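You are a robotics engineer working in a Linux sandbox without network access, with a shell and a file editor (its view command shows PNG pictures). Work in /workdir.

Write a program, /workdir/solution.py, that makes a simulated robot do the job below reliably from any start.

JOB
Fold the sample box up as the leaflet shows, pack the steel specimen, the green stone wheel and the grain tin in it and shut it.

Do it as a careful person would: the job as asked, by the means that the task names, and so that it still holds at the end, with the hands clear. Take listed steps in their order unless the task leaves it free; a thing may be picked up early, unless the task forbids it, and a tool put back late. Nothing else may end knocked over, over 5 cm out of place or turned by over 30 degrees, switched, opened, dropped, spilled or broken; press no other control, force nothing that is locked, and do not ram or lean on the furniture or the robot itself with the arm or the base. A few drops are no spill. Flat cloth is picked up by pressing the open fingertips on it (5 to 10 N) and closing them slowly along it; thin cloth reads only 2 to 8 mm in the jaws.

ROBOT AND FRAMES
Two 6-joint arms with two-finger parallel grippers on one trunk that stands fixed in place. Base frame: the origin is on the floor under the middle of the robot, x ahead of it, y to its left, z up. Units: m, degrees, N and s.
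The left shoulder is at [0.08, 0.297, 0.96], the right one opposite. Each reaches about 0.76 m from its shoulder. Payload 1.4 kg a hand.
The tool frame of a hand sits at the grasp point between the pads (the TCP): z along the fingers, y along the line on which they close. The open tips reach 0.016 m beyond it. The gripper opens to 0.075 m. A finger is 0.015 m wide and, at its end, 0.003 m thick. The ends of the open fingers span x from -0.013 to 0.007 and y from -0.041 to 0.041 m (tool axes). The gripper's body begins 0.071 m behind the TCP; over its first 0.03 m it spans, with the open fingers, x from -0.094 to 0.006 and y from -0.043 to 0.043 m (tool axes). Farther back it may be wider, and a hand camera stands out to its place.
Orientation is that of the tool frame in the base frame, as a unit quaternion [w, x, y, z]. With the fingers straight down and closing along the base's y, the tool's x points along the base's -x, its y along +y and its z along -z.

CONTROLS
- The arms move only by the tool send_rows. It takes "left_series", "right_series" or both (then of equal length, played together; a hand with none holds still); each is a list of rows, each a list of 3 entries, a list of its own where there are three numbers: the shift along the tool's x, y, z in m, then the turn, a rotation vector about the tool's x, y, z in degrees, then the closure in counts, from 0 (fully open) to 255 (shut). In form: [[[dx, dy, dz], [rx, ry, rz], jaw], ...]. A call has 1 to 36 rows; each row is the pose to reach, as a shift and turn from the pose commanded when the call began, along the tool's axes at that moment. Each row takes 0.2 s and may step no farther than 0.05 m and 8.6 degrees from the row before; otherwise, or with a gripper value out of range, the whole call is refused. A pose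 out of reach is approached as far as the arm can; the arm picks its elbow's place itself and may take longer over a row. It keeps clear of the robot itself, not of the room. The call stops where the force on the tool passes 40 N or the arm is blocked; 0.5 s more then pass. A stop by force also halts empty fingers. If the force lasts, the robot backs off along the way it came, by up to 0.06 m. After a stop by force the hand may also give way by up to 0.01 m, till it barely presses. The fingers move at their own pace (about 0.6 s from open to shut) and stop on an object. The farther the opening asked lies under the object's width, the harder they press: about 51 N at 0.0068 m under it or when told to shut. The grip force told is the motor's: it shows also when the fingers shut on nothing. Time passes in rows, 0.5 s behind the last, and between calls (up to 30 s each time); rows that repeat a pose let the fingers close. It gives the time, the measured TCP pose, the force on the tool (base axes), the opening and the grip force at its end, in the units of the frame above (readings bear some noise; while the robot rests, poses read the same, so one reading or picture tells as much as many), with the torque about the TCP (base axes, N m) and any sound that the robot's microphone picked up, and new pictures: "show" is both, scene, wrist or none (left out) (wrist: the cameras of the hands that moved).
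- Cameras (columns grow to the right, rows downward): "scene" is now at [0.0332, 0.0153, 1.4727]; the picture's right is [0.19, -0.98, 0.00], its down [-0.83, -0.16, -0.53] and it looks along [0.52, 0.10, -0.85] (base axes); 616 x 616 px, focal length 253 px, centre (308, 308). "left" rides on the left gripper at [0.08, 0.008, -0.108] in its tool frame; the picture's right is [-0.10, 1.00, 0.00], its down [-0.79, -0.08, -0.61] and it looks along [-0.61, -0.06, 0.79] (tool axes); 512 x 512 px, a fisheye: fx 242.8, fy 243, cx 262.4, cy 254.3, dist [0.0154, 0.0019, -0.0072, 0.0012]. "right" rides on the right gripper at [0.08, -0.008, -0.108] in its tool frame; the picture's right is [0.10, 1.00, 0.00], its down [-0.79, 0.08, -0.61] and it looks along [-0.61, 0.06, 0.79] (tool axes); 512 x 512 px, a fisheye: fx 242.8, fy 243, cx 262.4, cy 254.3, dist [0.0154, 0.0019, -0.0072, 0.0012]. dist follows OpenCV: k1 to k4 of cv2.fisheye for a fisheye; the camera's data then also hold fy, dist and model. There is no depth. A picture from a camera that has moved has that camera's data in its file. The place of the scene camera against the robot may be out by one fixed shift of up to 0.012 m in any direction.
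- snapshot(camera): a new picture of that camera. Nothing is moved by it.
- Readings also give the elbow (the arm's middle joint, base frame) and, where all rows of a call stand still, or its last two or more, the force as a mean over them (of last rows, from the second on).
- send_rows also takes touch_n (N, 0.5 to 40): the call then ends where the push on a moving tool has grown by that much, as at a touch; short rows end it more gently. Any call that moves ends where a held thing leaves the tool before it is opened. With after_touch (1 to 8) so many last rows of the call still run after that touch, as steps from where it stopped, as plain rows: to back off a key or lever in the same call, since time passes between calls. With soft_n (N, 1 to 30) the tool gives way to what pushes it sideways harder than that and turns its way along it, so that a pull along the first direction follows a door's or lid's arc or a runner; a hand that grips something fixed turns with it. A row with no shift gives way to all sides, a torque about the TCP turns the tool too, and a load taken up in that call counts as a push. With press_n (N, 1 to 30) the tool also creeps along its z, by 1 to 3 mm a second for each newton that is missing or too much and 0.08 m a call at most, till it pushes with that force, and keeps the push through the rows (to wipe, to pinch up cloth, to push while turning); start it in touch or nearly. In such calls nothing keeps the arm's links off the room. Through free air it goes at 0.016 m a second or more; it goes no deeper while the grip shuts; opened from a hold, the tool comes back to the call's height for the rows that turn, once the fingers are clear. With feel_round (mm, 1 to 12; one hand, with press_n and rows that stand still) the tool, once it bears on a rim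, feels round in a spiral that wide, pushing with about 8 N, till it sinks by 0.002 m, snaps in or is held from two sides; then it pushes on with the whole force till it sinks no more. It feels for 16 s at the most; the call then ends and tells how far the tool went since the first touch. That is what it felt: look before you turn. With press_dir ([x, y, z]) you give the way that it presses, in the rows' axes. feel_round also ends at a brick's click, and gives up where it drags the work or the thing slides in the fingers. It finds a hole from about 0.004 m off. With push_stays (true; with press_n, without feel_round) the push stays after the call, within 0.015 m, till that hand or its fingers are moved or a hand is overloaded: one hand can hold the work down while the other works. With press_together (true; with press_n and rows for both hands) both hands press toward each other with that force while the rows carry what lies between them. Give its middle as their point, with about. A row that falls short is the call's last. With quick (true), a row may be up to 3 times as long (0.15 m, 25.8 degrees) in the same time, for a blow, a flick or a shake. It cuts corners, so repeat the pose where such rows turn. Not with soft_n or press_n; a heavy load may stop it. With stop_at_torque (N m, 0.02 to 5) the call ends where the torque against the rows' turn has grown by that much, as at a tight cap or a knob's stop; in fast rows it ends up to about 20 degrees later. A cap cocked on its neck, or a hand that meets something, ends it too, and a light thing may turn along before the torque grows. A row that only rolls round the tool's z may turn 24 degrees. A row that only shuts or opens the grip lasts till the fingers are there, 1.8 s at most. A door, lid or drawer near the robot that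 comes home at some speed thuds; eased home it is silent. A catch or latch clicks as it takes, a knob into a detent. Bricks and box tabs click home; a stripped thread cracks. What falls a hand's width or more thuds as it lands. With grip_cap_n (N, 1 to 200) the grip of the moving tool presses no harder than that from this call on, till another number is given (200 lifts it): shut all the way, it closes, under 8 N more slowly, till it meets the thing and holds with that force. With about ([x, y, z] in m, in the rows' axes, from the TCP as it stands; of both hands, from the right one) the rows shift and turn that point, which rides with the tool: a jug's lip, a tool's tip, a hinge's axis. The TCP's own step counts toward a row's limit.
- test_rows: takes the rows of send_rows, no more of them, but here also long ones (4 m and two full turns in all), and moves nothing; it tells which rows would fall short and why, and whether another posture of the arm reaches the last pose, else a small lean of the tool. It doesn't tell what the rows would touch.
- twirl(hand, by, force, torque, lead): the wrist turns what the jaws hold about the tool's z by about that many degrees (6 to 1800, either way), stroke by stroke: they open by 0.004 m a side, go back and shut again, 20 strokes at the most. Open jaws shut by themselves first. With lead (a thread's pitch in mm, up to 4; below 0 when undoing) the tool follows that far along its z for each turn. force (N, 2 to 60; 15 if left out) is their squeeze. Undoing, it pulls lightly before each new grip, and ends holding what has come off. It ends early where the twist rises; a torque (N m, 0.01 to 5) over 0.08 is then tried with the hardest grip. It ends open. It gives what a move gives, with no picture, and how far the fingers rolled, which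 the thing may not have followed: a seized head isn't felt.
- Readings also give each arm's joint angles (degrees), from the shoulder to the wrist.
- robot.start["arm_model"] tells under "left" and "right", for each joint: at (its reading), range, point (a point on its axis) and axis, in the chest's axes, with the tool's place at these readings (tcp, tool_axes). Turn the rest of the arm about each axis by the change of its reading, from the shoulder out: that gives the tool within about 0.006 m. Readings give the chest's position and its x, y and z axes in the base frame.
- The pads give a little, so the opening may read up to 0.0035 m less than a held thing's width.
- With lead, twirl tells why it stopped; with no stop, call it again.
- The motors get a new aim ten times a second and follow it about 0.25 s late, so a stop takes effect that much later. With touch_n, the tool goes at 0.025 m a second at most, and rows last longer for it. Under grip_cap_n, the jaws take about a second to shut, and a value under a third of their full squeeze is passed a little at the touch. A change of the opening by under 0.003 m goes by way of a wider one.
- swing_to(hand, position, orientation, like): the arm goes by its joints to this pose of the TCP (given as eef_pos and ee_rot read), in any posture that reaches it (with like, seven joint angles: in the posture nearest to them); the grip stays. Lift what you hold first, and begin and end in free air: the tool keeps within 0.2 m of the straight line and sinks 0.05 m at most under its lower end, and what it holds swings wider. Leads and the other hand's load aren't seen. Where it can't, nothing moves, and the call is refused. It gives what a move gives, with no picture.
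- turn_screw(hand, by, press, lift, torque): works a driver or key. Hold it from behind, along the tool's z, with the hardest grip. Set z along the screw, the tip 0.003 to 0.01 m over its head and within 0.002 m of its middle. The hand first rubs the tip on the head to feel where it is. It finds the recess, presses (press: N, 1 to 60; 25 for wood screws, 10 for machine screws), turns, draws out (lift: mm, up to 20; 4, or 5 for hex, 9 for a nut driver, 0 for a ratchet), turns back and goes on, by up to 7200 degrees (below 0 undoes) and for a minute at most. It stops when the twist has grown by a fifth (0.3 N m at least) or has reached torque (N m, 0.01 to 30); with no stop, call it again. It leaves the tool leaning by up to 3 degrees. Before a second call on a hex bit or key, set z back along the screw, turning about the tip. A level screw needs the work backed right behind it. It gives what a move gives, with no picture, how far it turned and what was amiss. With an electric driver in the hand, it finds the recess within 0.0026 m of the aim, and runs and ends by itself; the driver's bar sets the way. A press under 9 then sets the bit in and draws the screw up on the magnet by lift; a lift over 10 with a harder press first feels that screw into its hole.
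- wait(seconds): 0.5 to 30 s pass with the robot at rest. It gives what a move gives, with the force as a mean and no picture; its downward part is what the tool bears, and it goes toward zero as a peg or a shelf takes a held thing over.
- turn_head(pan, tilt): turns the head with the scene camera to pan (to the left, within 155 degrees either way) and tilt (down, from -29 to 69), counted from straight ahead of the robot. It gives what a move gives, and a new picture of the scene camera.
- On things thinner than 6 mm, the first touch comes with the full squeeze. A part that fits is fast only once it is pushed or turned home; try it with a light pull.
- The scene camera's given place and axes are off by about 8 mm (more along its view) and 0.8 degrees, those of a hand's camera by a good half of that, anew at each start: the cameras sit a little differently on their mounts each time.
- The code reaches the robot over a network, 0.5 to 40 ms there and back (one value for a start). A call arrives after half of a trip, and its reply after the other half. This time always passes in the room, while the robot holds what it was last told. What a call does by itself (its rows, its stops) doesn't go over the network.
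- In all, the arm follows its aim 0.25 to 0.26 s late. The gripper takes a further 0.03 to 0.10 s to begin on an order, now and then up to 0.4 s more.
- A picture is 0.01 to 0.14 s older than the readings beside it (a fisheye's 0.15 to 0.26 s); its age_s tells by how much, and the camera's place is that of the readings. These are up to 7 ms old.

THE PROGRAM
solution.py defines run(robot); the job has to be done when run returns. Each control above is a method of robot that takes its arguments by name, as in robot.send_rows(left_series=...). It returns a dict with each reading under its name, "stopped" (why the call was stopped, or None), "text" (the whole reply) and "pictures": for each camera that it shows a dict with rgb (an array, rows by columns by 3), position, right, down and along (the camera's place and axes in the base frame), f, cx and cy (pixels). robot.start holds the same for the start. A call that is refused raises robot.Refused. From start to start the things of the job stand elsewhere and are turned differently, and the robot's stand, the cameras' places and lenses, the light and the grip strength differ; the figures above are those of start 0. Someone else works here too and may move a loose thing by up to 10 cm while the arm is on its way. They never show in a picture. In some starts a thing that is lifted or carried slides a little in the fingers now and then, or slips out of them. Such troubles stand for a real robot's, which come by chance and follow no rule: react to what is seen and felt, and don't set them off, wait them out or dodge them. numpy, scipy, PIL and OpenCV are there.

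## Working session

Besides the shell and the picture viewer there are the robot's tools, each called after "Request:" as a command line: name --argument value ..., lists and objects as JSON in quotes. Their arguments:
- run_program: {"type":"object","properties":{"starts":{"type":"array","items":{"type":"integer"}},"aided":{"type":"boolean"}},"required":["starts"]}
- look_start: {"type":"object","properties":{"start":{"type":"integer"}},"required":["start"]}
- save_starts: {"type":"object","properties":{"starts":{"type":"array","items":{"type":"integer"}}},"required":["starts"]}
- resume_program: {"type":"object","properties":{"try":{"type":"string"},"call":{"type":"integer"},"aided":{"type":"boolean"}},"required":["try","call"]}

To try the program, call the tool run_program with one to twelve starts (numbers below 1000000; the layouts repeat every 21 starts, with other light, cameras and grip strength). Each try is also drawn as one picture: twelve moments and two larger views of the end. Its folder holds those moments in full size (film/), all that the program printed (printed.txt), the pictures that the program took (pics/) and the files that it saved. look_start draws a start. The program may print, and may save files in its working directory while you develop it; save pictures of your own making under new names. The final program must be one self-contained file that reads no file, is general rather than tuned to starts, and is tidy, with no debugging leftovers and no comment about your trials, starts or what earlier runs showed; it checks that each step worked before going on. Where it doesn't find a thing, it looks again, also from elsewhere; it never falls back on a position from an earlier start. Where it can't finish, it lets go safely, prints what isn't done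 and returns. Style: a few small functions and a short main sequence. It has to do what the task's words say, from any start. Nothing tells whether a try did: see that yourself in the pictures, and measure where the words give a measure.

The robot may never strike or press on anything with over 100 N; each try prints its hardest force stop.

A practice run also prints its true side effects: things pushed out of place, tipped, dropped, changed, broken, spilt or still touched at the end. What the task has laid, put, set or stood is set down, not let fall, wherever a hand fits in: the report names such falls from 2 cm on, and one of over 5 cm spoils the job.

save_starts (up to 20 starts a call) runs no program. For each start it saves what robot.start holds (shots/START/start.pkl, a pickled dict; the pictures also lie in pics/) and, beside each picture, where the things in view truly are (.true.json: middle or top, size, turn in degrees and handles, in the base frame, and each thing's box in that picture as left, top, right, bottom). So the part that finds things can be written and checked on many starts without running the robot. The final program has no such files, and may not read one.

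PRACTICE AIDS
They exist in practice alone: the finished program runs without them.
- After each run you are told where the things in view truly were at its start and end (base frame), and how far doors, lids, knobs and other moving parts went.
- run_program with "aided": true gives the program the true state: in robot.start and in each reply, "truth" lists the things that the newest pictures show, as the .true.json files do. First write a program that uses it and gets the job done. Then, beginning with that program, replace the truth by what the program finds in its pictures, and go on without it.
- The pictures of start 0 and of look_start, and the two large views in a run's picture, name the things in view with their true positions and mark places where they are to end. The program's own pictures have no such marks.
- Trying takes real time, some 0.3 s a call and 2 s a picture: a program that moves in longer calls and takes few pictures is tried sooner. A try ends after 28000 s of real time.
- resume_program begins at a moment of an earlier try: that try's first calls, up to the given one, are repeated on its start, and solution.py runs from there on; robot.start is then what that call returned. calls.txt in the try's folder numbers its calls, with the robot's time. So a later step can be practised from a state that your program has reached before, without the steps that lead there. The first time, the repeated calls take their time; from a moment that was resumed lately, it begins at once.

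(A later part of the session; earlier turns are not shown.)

```bash
cd /workdir; ls w w/src; wc -l w/src/*; cat w/mk.sh w/o.sh; cat w/src/a_geo.py
```

```text
w:
a.png
all.png
cam.py
e1.py
e10.py
e11.py
e12.py
e13.py
e14.py
e15.py
e2.py
e3.py
e4.py
e5.py
e6.py
e7.py
e8.py
e9.py
kin.py
leaf.png
lib0.py
lib1.py
mk.sh
mock.py
mock2.py
mont.py
o.sh
opt.py
opt2.py
opt3.py
p2.py
p3.py
plan.py
src
t1.py
tab.py
truth.py

w/src:
a_geo.py
b_rig.py
d_job.py
y_main.py
z_dev.py
  203 w/src/a_geo.py
   82 w/src/b_rig.py
  179 w/src/d_job.py
   13 w/src/y_main.py
   52 w/src/z_dev.py
  529 total
#!/bin/bash
cd /workdir/w/src; cat a_geo.py b_rig.py $(ls c_*.py 2>/dev/null) d_job.py z_dev.py y_main.py > /workdir/solution.py
#!/bin/bash
for d in $(ls -d /workdir/runs/* | tail -${1:-1}); do echo "## $d"; cat $d/out.txt | cut -c1-${2:-200}; done
"""Folds the sample box as the leaflet shows, packs the three goods and shuts it.

All planning is done for a blank whose lid points to the robot's left; if it points
to the right, Rig mirrors the whole world. Poses are 4x4 matrices (or arrays of them).
Box frame: origin on the table under the middle of the base, y toward the lid.
"""
import cv2
import numpy as np
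from numpy.linalg import inv, norm
from scipy.spatial.transform import Rotation

TABLE = 0.74
CARD = 0.003
TIP = 0.016                       # the fingertips lie this far beyond the TCP
SPAN = 0.075                      # widest opening of the jaws
FRONT, BACK = "right", "left"     # the hands at the blank's front end and at its lid end
OTHER = {FRONT: BACK, BACK: FRONT}
X, Y, Z = np.eye(3)


class Trouble(Exception):
    """A step did not work out."""


# ---------------------------------------------------------------- poses

def shift(x=0.0, y=0.0, z=0.0):
    p = np.stack(np.broadcast_arrays(x, y, z), -1)
    T = np.zeros(p.shape[:-1] + (4, 4)) + np.eye(4)
    T[..., :3, 3] = p
    return T


def spin(axis, degrees):
    a = np.radians(degrees)
    T = np.zeros(np.shape(a) + (4, 4)) + np.eye(4)
    i, j = ("xyz".index(axis) + 1) % 3, ("xyz".index(axis) + 2) % 3
    T[..., i, i] = T[..., j, j] = np.cos(a)
    T[..., j, i], T[..., i, j] = np.sin(a), -np.sin(a)
    return T


def twist(move, turn):
    T = shift(*move)
    T[:3, :3] = Rotation.from_rotvec(turn).as_matrix()
    return T


def turn_of(T):
    return Rotation.from_matrix(T[:3, :3]).as_rotvec()


def apply(T, points):
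    return np.asarray(points) @ np.swapaxes(T[..., :3, :3], -1, -2) + T[..., None, :3, 3]


def place(T, point=(0, 0, 0)):
    return T[..., :3, :3] @ np.asarray(point, float) + T[..., :3, 3]


def between(A, B, s):
    T = A @ twist((0, 0, 0), turn_of(inv(A) @ B) * s)
    T[:3, 3] = place(A) * (1 - s) + place(B) * s
    return T


def on_table(x, y, yaw):
    return shift(x, y, TABLE) @ spin("z", yaw)


def yaw_of(T):
    return np.degrees(np.arctan2(-T[..., 0, 1], T[..., 1, 1]))


def finger(x, y, z, lean=0.0, toward=90.0, camera=180.0):
    """Tool with its tips at a point, leaning so that they point toward one heading,
    and with its camera toward another."""
    tilt = spin("z", toward) @ spin("y", -np.asarray(lean, float)) @ spin("z", np.subtract(camera, toward))
    return shift(x, y, z) @ tilt @ spin("x", 180) @ shift(z=-TIP)


def pinch(u, v, slant, side):
    """Tool that pinches a panel from its free edge, in the panel's frame: tips at (u, v)."""
    T = np.eye(4)
    T[:3, :3] = np.c_[side * X, side * Z, -Y]
    return shift(u, v) @ spin("z", slant) @ T @ shift(z=-TIP)


# ---------------------------------------------------------------- the blank

def mirrored(half):
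    return half + [(-x, y) for x, y in half[::-1]]


# name: parent, middle of the hinge (mm), heading away from it, outline about the hinge (mm)
SHEET = {
    "front wall": ("base", (0, -71.5), -90, mirrored([(81.5, 0), (81.5, 48.2)])),
    "wall top": ("front wall", (0, -119.7), -90, mirrored([(77, 0), (77, 6.7)])),
    "inner wall": ("wall top", (0, -126.4), -90, mirrored([(77, 0), (77, 44.6)])),
    "back wall": ("base", (0, 71.5), 90, mirrored([(81.5, 0), (81.5, 48)])),
    "lid": ("back wall", (0, 119.5), 90, mirrored([(77, 0), (77, 132.9)])),
    "flap": ("lid", (0, 252.4), 90, mirrored([(77, 0), (70, 39.6)])),
}
for side, s in (("far", 1), ("near", -1)):
    SHEET[side + " side"] = ("base", (s * 81.5, 0), 90 - s * 90, mirrored([(68, 0), (68, 48)]))
    SHEET[side + " front ear"] = (side + " side", (s * 106, -68), -90, mirrored([(22, 0), (22, 58)]))
    SHEET[side + " back ear"] = (side + " side", (s * 106, 68), 90, mirrored([(22, 0), (22, 54.5)]))
    SHEET[side + " wing"] = ("lid", (s * 77, 186), 90 - s * 90, mirrored([(60, 0), (55, 36)]))


def panel(name, folds):
    """Frame of a panel in the box frame: x along its hinge, y outward, z off its inner face."""
    if name == "base":
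        return shift(z=CARD / 2)
    parent = SHEET[name][0]
    return panel(parent, folds) @ inv(flat(parent)) @ flat(name) @ spin("x", folds.get(name, 0))


def flat(name):
    _, (x, y), heading, _ = SHEET.get(name, (None, (0, 0), 90, None))
    return shift(x / 1000, y / 1000, CARD / 2) @ spin("z", heading - 90)


def corners(folds):
    return np.vstack([apply(panel(name, folds), [(u / 1000, v / 1000, 0) for u, v in SHEET[name][3]])
                      for name in SHEET])


# ---------------------------------------------------------------- the arms

SHOULDER = {"left": np.array([0.06, 0.3, 0.96]), "right": np.array([0.06, -0.3, 0.96])}
UPPER, LOWER, WRIST, ELBOW_SET = 0.264, 0.2522, 0.074, 13.76
STIFFNESS = np.radians([80, 80, 80, 10, 10, 10])      # N m per degree
LINKS = (((0, 0, 0), "z"), ((0.02, 0, 0), "y"), ((0, 0, 0.264), "y"),
         ((0.245, 0, 0.06), "y"), ((WRIST, 0, 0), "z"), ((0, 0, 0), "x"))
FLANGE = shift(0.1663, 0, -0.044) @ spin("y", 90)


def joints(hand, T):
    """Joint angles for tool poses, and how much of the arm's length is left over."""
    w = place(T @ inv(FLANGE)) - SHOULDER[hand]
    swing = np.degrees(np.arctan2(w[..., 1], w[..., 0]))
    R = spin("z", -swing) @ T
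    pitch = np.arctan2(-R[..., 2, 2], R[..., 0, 2])
    yaw = np.degrees(np.arcsin(np.clip(R[..., 1, 2], -1, 1)))
    R = spin("z", -yaw) @ spin("y", -np.degrees(pitch)) @ R
    roll = np.degrees(np.arctan2(R[..., 2, 1], R[..., 1, 1]))
    out = np.hypot(w[..., 0], w[..., 1]) - WRIST * np.cos(pitch) - 0.02
    up = w[..., 2] + WRIST * np.sin(pitch)
    bend = np.arccos(np.clip((out ** 2 + up ** 2 - UPPER ** 2 - LOWER ** 2) / (2 * UPPER * LOWER), -1, 1))
    lift = np.degrees(np.arctan2(out, up) - np.arctan2(LOWER * np.sin(bend), UPPER + LOWER * np.cos(bend)))
    elbow = np.degrees(bend) + ELBOW_SET - 90
    q = np.stack([swing, lift, elbow, np.degrees(pitch) - lift - elbow, yaw, roll], -1)
    return q, UPPER + LOWER - np.hypot(out, up)


def links(hand, q):
    """Frames of the six joints and of the tool."""
    frames = [shift(*SHOULDER[hand])]
    for i, (offset, axis) in enumerate(LINKS):
        frames.append(frames[-1] @ shift(*offset) @ spin(axis, q[..., i]))
    return frames[1:] + [frames[-1] @ FLANGE]


def pushing(hand, T, force, tip=(0, 0, TIP)):
    """The command under which the soft arm stands at T and pushes with a force."""
    q = joints(hand, T)[0]
    torque = [np.cross(place(T, tip) - place(F), force) @ F[:3, "xyz".index(axis)]
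              for F, (_, axis) in zip(links(hand, q), LINKS)]
    return links(hand, q + torque / STIFFNESS)[-1]


def balls(hand, T, opening=0.01):
    """Centres and radii of balls that cover the hand and the forearm."""
    body = [(-0.044, 0, z, 0.033) for z in (-0.185, -0.155, -0.125)]
    body += [(x, y, -0.086, 0.021) for x in (-0.078, -0.044, -0.01) for y in (-0.028, 0, 0.028)]
    body += [(0.039, 0, -0.137, 0.009), (0.066, 0, -0.126, 0.009), (0.088, 0, -0.118, 0.022)]
    body += [(x, s * (opening / 2 + y), z, r) for s in (-1, 1) for x, y, z, r in
             ((-0.01, 0.007, -0.03, 0.013), (-0.008, 0.01, -0.058, 0.016), (-0.045, 0.004, -0.05, 0.012))]
    body = np.array(body)
    frames = links(hand, joints(hand, T)[0])
    forearm = apply(frames[2], np.linspace((0, 0, 0), LINKS[3][0], 4))
    motor = apply(frames[3], [(WRIST, 0, 0.045), (WRIST, 0, 0.075)])
    return (np.concatenate([apply(T, body[:, :3]), forearm, motor], -2),
            np.r_[body[:, 3], 0.055, 0.045, 0.045, 0.05, 0.036, 0.036])


def slack(hand, T, room, opening=0.01, other=None, solid=True):
    """How far tool poses are from the joint limits, the robot's body, the room and the other
    hand's poses, in degrees or millimetres, whichever is least."""
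    q, spare = joints(hand, T)
    centres, radii = balls(hand, T, opening)
    ahead, height = centres[..., 0], centres[..., 2]
    gaps = [np.hypot(np.maximum(ahead - 0.155, 0), np.maximum(height - 0.895, 0)) - radii]
    if solid:
        gaps += [height - radii - TABLE + 0.015, room.to_leaflet(centres) - radii + 0.01]
    if other is not None:
        theirs, their_radii = balls(OTHER[hand], other)
        squares = ((centres ** 2).sum(-1)[..., None] + (theirs ** 2).sum(-1)[..., None, :]
                   - 2 * centres @ np.swapaxes(theirs, -1, -2))
        gaps.append((np.sqrt(np.maximum(squares, 0)) - their_radii).min(-1) - radii)
    limits = [88 - abs(q[..., 3]), 88 - abs(q[..., 4]), 118 - abs(q[..., 5]), 82 - q[..., 2], spare * 1000]
    return np.min(np.broadcast_arrays(*limits, *(g.min(-1) * 1000 for g in gaps)), 0)
```

```bash
cd /workdir; cat w/src/b_rig.py; cat w/src/z_dev.py; cat w/src/y_main.py
```

```text
# ---------------------------------------------------------------- the robot

class Rig:
    """Moves the hands through poses, in the real world or in its mirror image."""

    def __init__(self, robot):
        self.robot, self.reply = robot, robot.start
        self.glass, self.real = np.eye(4), {FRONT: FRONT, BACK: BACK}
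        self.aim = {hand: self.pose(hand) for hand in OTHER}
        self.jaw = {hand: SPAN for hand in OTHER}
        self.pictures = {}

    def mirror(self):
        self.glass, self.real = np.diag([1.0, -1, 1, 1]), OTHER
        self.aim = {hand: self.glass @ self.aim[OTHER[hand]] @ self.glass for hand in OTHER}
        self.jaw = {hand: self.jaw[OTHER[hand]] for hand in OTHER}

    def read(self, hand, what):
        return self.reply[f"{self.real[hand]}_{what}"]

    def pose(self, hand):
        w, x, y, z = self.read(hand, "ee_rot")
        T = twist(self.read(hand, "eef_pos"), Rotation.from_quat([x, y, z, w]).as_rotvec())
        return self.glass @ T @ self.glass

    def force(self, hand):
        return self.glass[:3, :3] @ self.read(hand, "ft_force")

    def move(self, paths, jaws=None, step=0.03, turn=7.0, rest=0):
        """Takes the hands through their lists of poses, in step with each other."""
        self.jaw.update(jaws or {})
        rows = {hand: [self.aim[hand]] for hand in paths}
        for goals in zip(*paths.values()):
            legs = [(rows[hand][-1], goal) for hand, goal in zip(paths, goals)]
            count = int(max(max(norm(place(A) - place(B)) / step, np.degrees(norm(turn_of(inv(A) @ B))) / turn)
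                            for A, B in legs) - 1e-6) + 1
            for hand, (A, B) in zip(paths, legs):
                rows[hand] += [between(A, B, (i + 1) / count) for i in range(count)]
        rows = {hand: poses[1:] + poses[-1:] * rest for hand, poses in rows.items()}
        for i in range(0, len(next(iter(rows.values()))), 36):
            self.send({hand: poses[i:i + 36] for hand, poses in rows.items()})

    def send(self, rows):
        series = {}
        for hand, poses in rows.items():
            steps = [self.glass @ inv(self.aim[hand]) @ T @ self.glass for T in poses]
            closure = int(round(255 * (1 - self.jaw[hand] / SPAN)))
            series[self.real[hand] + "_series"] = [
                [place(D).tolist(), np.degrees(turn_of(D)).tolist(), closure] for D in steps]
        self.reply = self.robot.send_rows(**series)
        fault = self.reply["stopped"] or next((v for k, v in self.reply.items() if "out of reach" in k), None)
        for hand, poses in rows.items():
            self.aim[hand] = self.pose(hand) if fault else poses[-1]
        if fault:
            raise Trouble(fault)

    def go(self, hand, *poses, jaw=None, **pace):
        self.move({hand: poses}, None if jaw is None else {hand: jaw}, **pace)

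    def arch(self, hand, goal, count=6):
        """Poses on the way to a goal by way of the joints, nowhere lower than the straight line."""
        start, end = joints(hand, self.aim[hand])[0], joints(hand, goal)[0]
        s = np.linspace(0, 1, count + 1)[1:-1]
        way = links(hand, start + s[:, None] * (end - start))[-1]
        floor = self.aim[hand][2, 3] * (1 - s) + goal[2, 3] * s
        way[:, 2, 3] = np.maximum(way[:, 2, 3], floor)
        return [*way, goal]

    def travel(self, goals, jaws=None):
        self.move({hand: self.arch(hand, goal) for hand, goal in goals.items()}, jaws, step=0.045, turn=8.4)

    def wait(self, seconds):
        self.reply = self.robot.wait(seconds=seconds)

    def picture(self, camera):
        name = self.real.get(camera, camera)
        shot = dict(self.robot.snapshot(camera=name)["pictures"][name])
        for key in ("position", "right", "down", "along"):
            shot[key] = self.glass[:3, :3] @ shot[key]
        return shot


# ---------------------------------------------------------------- development only
import pickle, glob, os, builtins, traceback, copy
np.set_printoptions(suppress=True, precision=3, linewidth=200)
_out = open('out.txt', 'w')
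def log(*a): builtins.print(*a, file=_out, flush=True)
TRUTH = {}
SHORT = {'right side':'R','left side':'L','right front ear':'Rf','left front ear':'Lf','right back ear':'Rb','left back ear':'Lb','front wall':'F','wall top':'T','inner wall':'I','back wall':'B','lid':'lid','lid flap':'flap','right lid wing':'Rw','left lid wing':'Lw'}
class Spy:
    def __init__(s, robot): s._r = robot; s.start = robot.start; s.Refused = robot.Refused; s.n = 0; s.absorb(robot.start)
    def absorb(s, r):
        for t in r.get('truth', []) or []: TRUTH[t['name']] = t
        for k, v in r.items():
            if 'sound' in k or 'heard' in k: log('   SOUND', k, v)
    def __getattr__(s, name):
        def f(**k):
            r = getattr(s._r, name)(**k); s.n += 1; s.absorb(r); return r
        return f
def true_box(rig):
    t = TRUTH['sample box']; return rig.glass @ on_table(t['centre'][0], t['centre'][1], t['yaw']) @ rig.glass @ (spin('z', 180) if rig.glass[1, 1] < 0 else np.eye(4))
def note(self, tag, hand, tip=(0, 0, TIP)):
    rig = self.rig; s = f"{tag:6s} t={rig.reply['t']:.0f} {hand[0]} {(place(inv(self.box) @ rig.pose(hand), tip) * 1000).round(1)} F{(rig.force(hand) @ self.box[:3, :3]).round(1)} w={rig.read(hand, 'width') * 1000:.1f}"
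    if 'sample box' in TRUTH:
        D = inv(self.box) @ true_box(rig); t = TRUTH['sample box']
        s += f" box{(place(D)[:2] * 1000).round()} y{yaw_of(D):.0f} z{(t['centre'][2] - 0.741) * 1000:.0f} t{t['tilt']} "
        s += ' '.join(f"{v}={TRUTH['sample box ' + k]['now']:.0f}" for k, v in SHORT.items() if abs(TRUTH.get('sample box ' + k, {}).get('now', 0)) > 1.5 or (k in ('front wall', 'wall top', 'inner wall') and tag in ('flick', 'under')))
    log(s)
Job.note = note
def dev_look(self, hand, tag, lifted=np.eye(4)):
    shot = self.rig.picture(hand)
    pickle.dump(dict(shot=shot, box=self.box @ lifted, folds=dict(self.folds), truth=copy.deepcopy(TRUTH), glass=self.rig.glass, tag=tag, tool={h: self.rig.pose(h) for h in OTHER}, hand=hand, jaw=dict(self.rig.jaw)), open(f'look_{self.rig.reply["t"]:06.1f}.pkl', 'wb'))
    self.note('look', hand)
def staged(robot, stages):
    spy = Spy(robot); rig = Rig(spy); job = Job(rig); first = 0
    if robot.start['t'] > 0:
        for f in sorted(glob.glob('/workdir/runs/*/stage_*.pkl'), key=os.path.getmtime)[::-1]:
            c = pickle.load(open(f, 'rb'))
            if abs(c['t'] - robot.start['t']) < 0.06 and np.allclose(c['pos'], robot.start['left_eef_pos'], atol=0.001): break
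        else: raise SystemExit('no checkpoint')
        first = [n for n, _ in stages].index(c['name']); spy.n = c['n']; rig.__dict__.update(c['rig']); job.__dict__.update(c['job']); TRUTH.update({**c['truth'], **TRUTH})
        job.room = Room.__new__(Room); job.room.__dict__.update(c['room'])
    try:
        for name, f in stages[first:]:
            if job.room is not None:
                if getattr(robot, 'real', True): rig.wait(0.5)
                pickle.dump(dict(name=name, n=spy.n, t=rig.reply['t'], pos=rig.reply['left_eef_pos'], truth=TRUTH, room=job.room.__dict__, rig={k: v for k, v in rig.__dict__.items() if k not in ('robot', 'reply')}, job={k: v for k, v in job.__dict__.items() if k not in ('rig', 'room')}), open(f'stage_{spy.n:03d}.pkl', 'wb'))
            log(f'==== {name} (call {spy.n})'); f(job)
    except Trouble as e:
        log('TROUBLE', e, traceback.format_exc().splitlines()[-7:-1:2]); rig.picture('scene')
    except Exception:
        log(traceback.format_exc())
Job.look = dev_look
def begin(job):
    rig = job.rig; t = TRUTH['sample box']
    if abs(t['yaw']) > 90: rig.mirror()
    job.box = true_box(rig); x = job.box[0, 3]
    job.room = Room(x - 0.2, x + 0.2, 0.44)
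    rig.travel(PARKED)
    log('box', place(job.box), yaw_of(job.box))
STAGES = [('begin', begin), ('handle', lambda j: j.take_handle())]
STAGES += [(n, lambda j, n=n: j.fold_side(n)) for n in ('far side', 'near side')]
STAGES += [(n, lambda j, n=n: j.fold_ear(n)) for n in ('near front ear', 'far front ear', 'far back ear', 'near back ear')]
STAGES += [('end', lambda j: j.rig.picture('scene'))]
def run(robot): staged(robot, STAGES)
```

```bash
cd /workdir; cat w/src/d_job.py; cat w/mock2.py
```

```text
# ---------------------------------------------------------------- where to work

class Room:
    def __init__(self, edge, leaflet, end):
        self.edge, self.leaflet, self.end = edge, leaflet, end

    def to_leaflet(self, points):
        height = points[..., 2] - TABLE
        return np.where(height > 0.32, 1.0, self.leaflet + 0.3 * height - points[..., 0])


PARKED = {FRONT: finger(0.30, -0.40, 0.95, camera=180), BACK: finger(0.30, 0.40, 0.95, camera=180)}
ENOUGH = 22


class Job:
    def __init__(self, rig):
        self.rig, self.room = rig, None
        self.box = None           # pose of the box frame
        self.folds = {}           # present angles of the creases
        self.handle = None        # pose of the front hand in the box frame while it holds the box

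    def station(self, poses, near=None, openings=None):
        """A pose for the box on the table from which the hands can take pairs of poses
        (front hand, back hand; box frame), and not far from where it is."""
        near = self.box if near is None else near
        x, y, yaw = (g.ravel() for g in np.meshgrid(
            np.arange(0.26, 0.5, 0.015), np.arange(-0.28, 0.22, 0.03), np.arange(-35, 50, 7.0)))
        boxes = on_table(*(np.r_[g, now] for g, now in ((x, near[0, 3]), (y, near[1, 3]), (yaw, yaw_of(near)))))
        rim = apply(boxes, corners(self.folds))
        score = 1000 * np.min([self.room.to_leaflet(rim).min(-1), self.room.end - rim[..., 1].max(-1) + 0.03,
                               place(boxes, (0, 0.04, 0))[:, 0] - self.room.edge - 0.02], 0)
        for front, back, *rest in poses:
            solid = not rest or rest[0]
            live = score > 0
            A = None if front is None else boxes[live] @ front
            for hand, T, other in ((FRONT, A, None), (BACK, None if back is None else boxes[live] @ back, A)):
                if T is not None:
                    score[live] = np.minimum(score[live], slack(hand, T, self.room, other=other if solid else None,
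                                                                solid=solid))
        cost = 40 * norm(place(boxes) - place(near), axis=-1) + 0.1 * abs(yaw_of(boxes) - yaw_of(near))
        best = np.argmax(np.minimum(score, ENOUGH) - cost)
        log("station", place(boxes[best])[:2], yaw_of(boxes[best]).round(), "slack", score[best].round())
        if score[best] <= 0:
            raise Trouble("no room to work on the box")
        return boxes[best]

    # ------------------------------------------------------------ holding the box

    def hold_pose(self, x, y, z, busy):
        """A way for the back hand's shut fingers to press on a point of the box, clear of the front hand."""
        lean, toward, camera = (g.ravel() for g in np.meshgrid((0, 12, 24), range(0, 360, 30), range(0, 360, 30)))
        ways = self.box @ finger(x, y, z, lean, toward, camera)
        score = np.min([slack(BACK, shift(z=up) @ ways, self.room, other=self.box @ T)
                        for T in busy for up in (0, 0.06)], 0)
        best = np.argmax(np.minimum(score, 35) - 0.1 * lean - 0.02 * abs(joints(BACK, ways)[0][:, 5]))
        log("hold", lean[best], toward[best], camera[best], "slack", score[best].round())
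        return ways[best]

    def press(self, hand, T, force, tip=(0, 0, TIP)):
        """Command for a pose and a force that are given in the box frame."""
        return pushing(hand, self.box @ T, self.box[:3, :3] @ force, tip)

    def carried(self, goal, count=3):
        """Poses of the front hand that take the box to a goal."""
        return [between(self.box, goal, s) @ self.handle for s in np.linspace(0, 1, count + 1)[1:]]

    def carry(self, goal, back=None):
        """Slides the box to a goal, its front a little off the table."""
        way = [shift(z=0.012) @ T for T in self.carried(goal)]
        paths = {FRONT: [shift(z=0.012) @ self.rig.aim[FRONT], *way, goal @ self.handle]}
        if back is not None:
            paths[BACK] = self.rig.arch(BACK, back, 5)
        self.rig.move(paths, step=0.035, turn=8)
        self.box = goal

    def take_handle(self):
        """Gets a finger under the flat inner wall, and pinches it."""
        rig, edge, tip = self.rig, -0.171, (0, -SPAN / 2, TIP)

        def blade(y, z, lean, push=0.0, lift=0.0, x=0.0):
            return self.press(FRONT, finger(x, y, z, lean) @ shift(y=SPAN / 2), (0, push, lift), tip)

        hold = self.hold_pose(0, 0.02, CARD, [finger(0, -0.14, 0.02, 15), finger(0, -0.14, 0.03, 55)])
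        rig.travel({BACK: shift(z=0.05) @ hold, FRONT: blade(edge - 0.02, 0.05, 15)}, {BACK: 0, FRONT: SPAN})
        self.look(FRONT, "handle")
        rig.move({BACK: [hold, pushing(BACK, hold, -10 * Z)],
                  FRONT: [blade(edge - 0.013, 0.015, 15), blade(edge - 0.012, 0, 15, 0, -3)]}, step=0.02)
        floor = place(inv(self.box) @ rig.pose(FRONT), tip)[2]
        self.note("floor", FRONT, tip)
        rig.go(FRONT, blade(edge, floor, 15, 1.5, -2), blade(edge, floor, 15, 6, -1.5), step=0.015)
        self.note("push", FRONT, tip)
        rig.go(FRONT, blade(edge, floor + 0.008, 15, 6, 0.5), blade(edge + 0.002, floor + 0.02, 15, 6, 0.5), step=0.015)
        self.note("flick", FRONT, tip)
        rig.go(FRONT, blade(edge - 0.014, floor + 0.02, 15), blade(edge - 0.014, floor + 0.01, 32),
               blade(edge - 0.012, floor, 32, 0, -2), blade(edge, floor, 32, 2.5, -2), step=0.02)
        self.note("under", FRONT, tip)
        rig.go(FRONT, blade(edge + 0.002, floor, 42, 3, -1.5), blade(edge + 0.004, floor + 0.001, 58, 3, -1, 0.008),
               blade(edge + 0.028, floor + 0.002, 58, 2, 0, 0.02), step=0.012, turn=5)
        self.note("in", FRONT, tip)
        self.folds.update({"wall top": 18, "inner wall": 18})
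        self.handle = shift(z=-0.003) @ panel("inner wall", self.folds) @ pinch(-0.012, 0.018, -8, 1)
        rig.go(FRONT, self.box @ self.handle @ shift(y=SPAN / 2 - 0.003), step=0.012)
        rig.go(FRONT, self.box @ self.handle, jaw=0, step=0.013, rest=2)
        rig.go(BACK, hold, shift(z=0.08) @ hold)
        self.note("pinch", FRONT)
        if rig.read(FRONT, "width") < 0.001:
            raise Trouble("the inner wall is not in the fingers")

    # ------------------------------------------------------------ folding

    def crease(self, name, grip, rest_angle=85):
        """Turns a pinched panel to its stop, holds it there so that it stays up, and lets it go."""
        rig = self.rig
        def at(angle):
            return self.box @ panel(name, {**self.folds, name: angle}) @ grip
        start = self.folds.get(name, 0)
        rig.go(BACK, *(shift(z=-0.002) @ at(a) for a in np.linspace(start, 157, 9)[1:]), turn=8)
        self.note("stop", BACK)
        rig.wait(5)
        self.note("held", BACK)
        rig.go(BACK, *(at(a) for a in np.linspace(157, rest_angle, 5)[1:]), turn=8)
        self.folds[name] = rest_angle
        rig.go(BACK, at(rest_angle), at(rest_angle), at(rest_angle) @ shift(z=-0.05), jaw=0.025)
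        self.note("free", BACK)

    def fold_flat_panel(self, name, grip, lifted):
        """Lifts the box so that the back hand can pinch a panel that lies flat, and folds that up."""
        rig, first, length = self.rig, 46, SHEET[name][3][1][1] / 1000
        def at(angle):
            return panel(name, {**self.folds, name: angle}) @ grip
        low, high = lifted(0.03), lifted(0.03 + 0.7 * length)
        gape = shift(y=0.022 * np.sign((low @ at(first))[2, 1]))
        far_off = low @ at(first) @ gape @ shift(z=-0.06)
        begin = self.station([(high @ self.handle, far_off), (low @ self.handle, low @ at(first))])
        end = self.station([(self.handle, at(a), a <= 140) for a in (90, 120, 140, 157)]
                           + [(None, at(85) @ shift(z=-0.05))], begin)
        rig.travel({BACK: shift(z=0.08) @ begin @ far_off}, {BACK: 0.07})
        self.carry(begin)
        rig.move({FRONT: [begin @ high @ self.handle], BACK: [begin @ far_off]})
        self.look(BACK, name, high)
        rig.go(BACK, begin @ low @ at(first) @ gape, step=0.02)
        self.note("gape", BACK)
        rig.move({FRONT: [begin @ low @ self.handle], BACK: [begin @ low @ at(first)]}, {BACK: 0}, step=0.009, rest=2)
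        self.note("pinch", BACK)
        if rig.read(BACK, "width") < 0.001:
            raise Trouble(f"the {name} is not in the fingers")
        way = [(between(begin @ low, end, s), first + (80 - first) * s) for s in (0.33, 0.67, 1)]
        rig.move({FRONT: [box @ self.handle for box, _ in way], BACK: [box @ at(a) for box, a in way]})
        self.box, self.folds[name] = end, 80
        self.crease(name, grip)

    def fold_side(self, name):
        s = 1 if name.startswith("far") else -1
        def nose_up(height):
            return shift(y=0.29) @ spin("x", -np.degrees(height / 0.29)) @ shift(y=-0.29)
        self.fold_flat_panel(name, pinch(0.022 * s, 0.024, 28 * s, -s), nose_up)

    def fold_ear(self, name):
        rig = self.rig
        up = 1 if name in ("far front ear", "near back ear") else -1
        grip = pinch(up * -0.002, 0.033, up * 90, 1 if "front" in name else -1)
        def at(angle):
            return panel(name, {**self.folds, name: angle}) @ grip
        above = at(0) @ shift(z=-0.04)
        goal = self.station([(self.handle, at(a), a <= 140) for a in (0, 50, 100, 140, 157)]
                            + [(self.handle, above), (None, at(85) @ shift(z=-0.04))])
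        rig.go(BACK, shift(z=0.02) @ rig.aim[BACK])
        self.carry(goal, shift(z=0.015) @ goal @ above)
        rig.go(BACK, goal @ above, jaw=0.04)
        self.look(BACK, name)
        rig.go(BACK, self.box @ at(0), step=0.02)
        rig.go(BACK, self.box @ at(0), jaw=0, rest=2)
        self.note("pinch", BACK)
        if rig.read(BACK, "width") < 0.001:
            raise Trouble(f"the {name} is not in the fingers")
        self.crease(name, grip)
"""offline dry run: perfect arms"""
import sys,pickle,runpy,os,numpy as np
sys.path.insert(0,'/workdir/w')
from truth import truth
os.chdir('/tmp'); S=runpy.run_path('/workdir/solution.py'); globals().update({k:S[k] for k in 'twist Rotation slack Room norm place inv turn_of joints'.split()})
class Mock:
    real=False
    class Refused(Exception): pass
    def __init__(s,n):
        s.start=pickle.load(open(f'/workdir/shots/{n}/start.pkl','rb')); s.start['truth']=list(truth(n).values())
        q=lambda h:s.start[h+'_ee_rot']
        s.T={h:twist(s.start[h+'_eef_pos'],Rotation.from_quat(q(h)[1:]+q(h)[:1]).as_rotvec()) for h in ('left','right')}; s.w={h:0.075 for h in s.T}; s.t=0; s.n=0
    def reply(s):
        r=dict(s.start); r['t']=s.t; s.n+=1
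        for h in s.T:
            q=Rotation.from_matrix(s.T[h][:3,:3]).as_quat(); r[h+'_eef_pos']=list(s.T[h][:3,3]); r[h+'_ee_rot']=[q[3],*q[:3]]; r[h+'_width']=max(s.w[h],0.0022)
        return r
    def send_rows(s,left_series=None,right_series=None,**k):
        R={h:x for h,x in (('left',left_series),('right',right_series)) if x}; T0=dict(s.T); P={h:[] for h in s.T}
        n=len(next(iter(R.values()))); assert n<=36
        for i in range(n):
            for h in R:
                p,rv,j=R[h][i]; T=T0[h]@twist(p,np.radians(rv)); D=inv(s.T[h])@T; assert norm(place(D))<=0.05 and np.degrees(norm(turn_of(D)))<=8.6
                s.T[h]=T; s.w[h]=0.075*(1-j/255)
            for h in P: P[h].append(s.T[h])
        s.t+=0.2*n+0.5
        for h in R:
            T=np.array(P[h]); m=slack(h,T,None,s.w[h],solid=False); o=slack(h,T,None,s.w[h],other=np.array(P['left' if h=='right' else 'right']),solid=False)
            if m.min()<6: S['log']('  MOCK call',s.n+1,h,'slack',m.min().round(),'row',m.argmin(),'of',n,joints(h,T[m.argmin()])[0].round(),place(T[m.argmin()]))
            elif o.min()<6: S['log']('  MOCK call',s.n+1,h,'other',o.min().round(),'row',o.argmin(),'of',n)
        return s.reply()
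    def wait(s,seconds): s.t+=seconds; return s.reply()
    def snapshot(s,camera): return s.reply()
m=Mock(int(sys.argv[1])); S['run'](m)
for l in open('/tmp/out.txt'):
    if len(sys.argv)>2 or ' t=' not in l: print(l.rstrip()[:200])
print('mock time',round(m.t),'calls',m.n)
```

Request:
run_program --starts '[18]' --aided true

```text
start 18: the program ran to its end; ended at 18 s after 13 calls; force stops 0; side effects: none; picture: runs/025_start18/film.png
truly, at the start (base frame, m): sample box middle [0.359, 0.009, 0.741], turned 5.0 degrees; steel specimen middle [0.538, -0.221, 0.75], turned 108.0 degrees; sample box inside top [0.359, 0.011, 0.743], turned 5.0 degrees; green stone wheel middle [0.395, -0.275, 0.749], turned 56.0 degrees; grain tin middle [0.439, 0.456, 0.749], turned 141.0 degrees; sample box inner wall middle [0.372, -0.14, 0.741], turned to 0.0 degrees (shut 90.0, open 0.0); sample box lid middle [0.344, 0.195, 0.741], turned to 0.0 degrees (shut 90.0, open 0.0); sample box wall top middle [0.37, -0.113, 0.741], turned to -0.0 degrees (shut 90.0, open 0.0); sample box back wall middle [0.352, 0.105, 0.741], turned to -0.0 degrees (shut 90.0, open 0.0); sample box front wall middle [0.367, -0.086, 0.741], turned to -0.0 degrees (shut 90.0, open 0.0); sample box right lid wing middle [0.439, 0.206, 0.741], turned to 0.0 degrees (shut 90.0, open 0.0); sample box right back ear middle [0.457, 0.113, 0.741], turned to 0.0 degrees (shut 90.0, open 0.0); sample box left lid wing middle [0.249, 0.19, 0.741], turned to 0.0 degrees (shut 90.0, open 0.0); sample box lid flap middle [0.337, 0.281, 0.741], turned to 0.0 degrees (shut 90.0, open 0.0); sample box left front ear middle [0.262, -0.096, 0.741], turned to -0.0 degrees (shut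 90.0, open 0.0); sample box left back ear middle [0.246, 0.096, 0.741], turned to 0.0 degrees (shut 90.0, open 0.0)
truly, at the end (base frame, m): sample box middle [0.359, 0.009, 0.742], turned 5.0 degrees; steel specimen middle [0.538, -0.221, 0.75], turned 108.0 degrees; sample box inside top [0.359, 0.011, 0.743], turned 5.0 degrees; green stone wheel middle [0.395, -0.275, 0.749], turned 56.0 degrees; grain tin middle [0.439, 0.456, 0.749], turned 141.0 degrees; sample box inner wall middle [0.372, -0.14, 0.742], turned to -0.0 degrees (shut 90.0, open 0.0); sample box wall top middle [0.37, -0.113, 0.742], turned to -0.0 degrees (shut 90.0, open 0.0); sample box front wall middle [0.367, -0.086, 0.742], turned to 0.0 degrees (shut 90.0, open 0.0); sample box back wall middle [0.352, 0.105, 0.742], turned to 0.0 degrees (shut 90.0, open 0.0); sample box right front ear middle [0.473, -0.079, 0.742], turned to -0.0 degrees (shut 90.0, open 0.0); sample box left front ear middle [0.262, -0.096, 0.742], turned to -0.0 degrees (shut 90.0, open 0.0); sample box left side middle [0.254, 0.001, 0.742], turned to 0.1 degrees (shut 90.0, open 0.0); sample box right side middle [0.465, 0.018, 0.742], turned to 0.0 degrees (shut 90.0, open 0.0); sample box left back ear middle [0.246, 0.096, 0.742], turned to 0.1 degrees (shut 90.0, open 0.0); sample box right back ear middle [0.457, 0.113, 0.742], turned to 0.1 degrees (shut 90.0, open 0.0); sample box lid middle [0.344, 0.195, 0.742], turned to -0.0 degrees (shut 90.0, open 0.0)
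truly, parts that move: sample box inner wall turns from 90 (shut) to 0 (open) degrees: 0 at the start, 0 to 0 on the way, -0 at the end; sample box lid turns from 90 (shut) to 0 (open) degrees: 0 at the start, 0 to 0 on the way, -0 at the end; sample box wall top turns from 90 (shut) to 0 (open) degrees: -0 at the start, -0 to -0 on the way, -0 at the end; sample box back wall turns from 90 (shut) to 0 (open) degrees: -0 at the start, -0 to 0.1 on the way, 0 at the end; sample box front wall turns from 90 (shut) to 0 (open) degrees: -0 at the start, -0 to -0 on the way, 0 at the end; sample box right lid wing turns from 90 (shut) to 0 (open) degrees: 0 at the start, 0 to 0 on the way, 0 at the end; sample box right back ear turns from 90 (shut) to 0 (open) degrees: 0 at the start, 0 to 0.1 on the way, 0.1 at the end; sample box left lid wing turns from 90 (shut) to 0 (open) degrees: 0 at the start, 0 to 0 on the way, 0 at the end
```

```bash
cd /workdir; w/o.sh
```

```text
## /workdir/runs/025_start18
==== begin (call 0)
box [0.359 0.009 0.74 ] 5.0
==== handle (call 2)
hold 12 330 120 slack 47.0
look   t=6 r [   2.2 -153.8   61.8] F[0.5 0.9 0.4] w=75.0 box[ 0. -0.] y-0 z0 t0 
floor  t=7 r [   0.8 -185.3   -0.2] F[ 0.1 -0.3  3.6] w=74.9 box[ 0. -0.] y-0 z0 t0 
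push   t=9 r [   1.8 -162.1    1.2] F[ 0.2 -5.2  1.1] w=75.0 box[ 0. -0.] y-0 z0 t0 
flick  t=10 r [   2.4 -142.9   23.8] F[-0.3 -0.4 -0.4] w=75.0 box[ 0. -0.] y-0 z0 t0 F=0 T=-0 I=-0
under  t=12 r [   0.8 -165.8    0.5] F[-1.7 -1.5  1.5] w=75.0 box[ 0. -0.] y-0 z0 t0 F=0 T=-0 I=-0
in     t=14 r [  17.6 -137.5    5.3] F[-1.4  0.   0.3] w=75.0 box[ 0. -0.] y-0 z0 t0 
pinch  t=18 r [  11.6 -140.4   12.1] F[-0.4  0.5  0.5] w=0.0 box[ 0. -0.] y-0 z1 t0 
TROUBLE the inner wall is not in the fingers ['                                        ~^^^^^', "    STAGES = [('begin', begin), ('handle', lambda j: j.take_handle())]", '  File "solution.py", line 39
```

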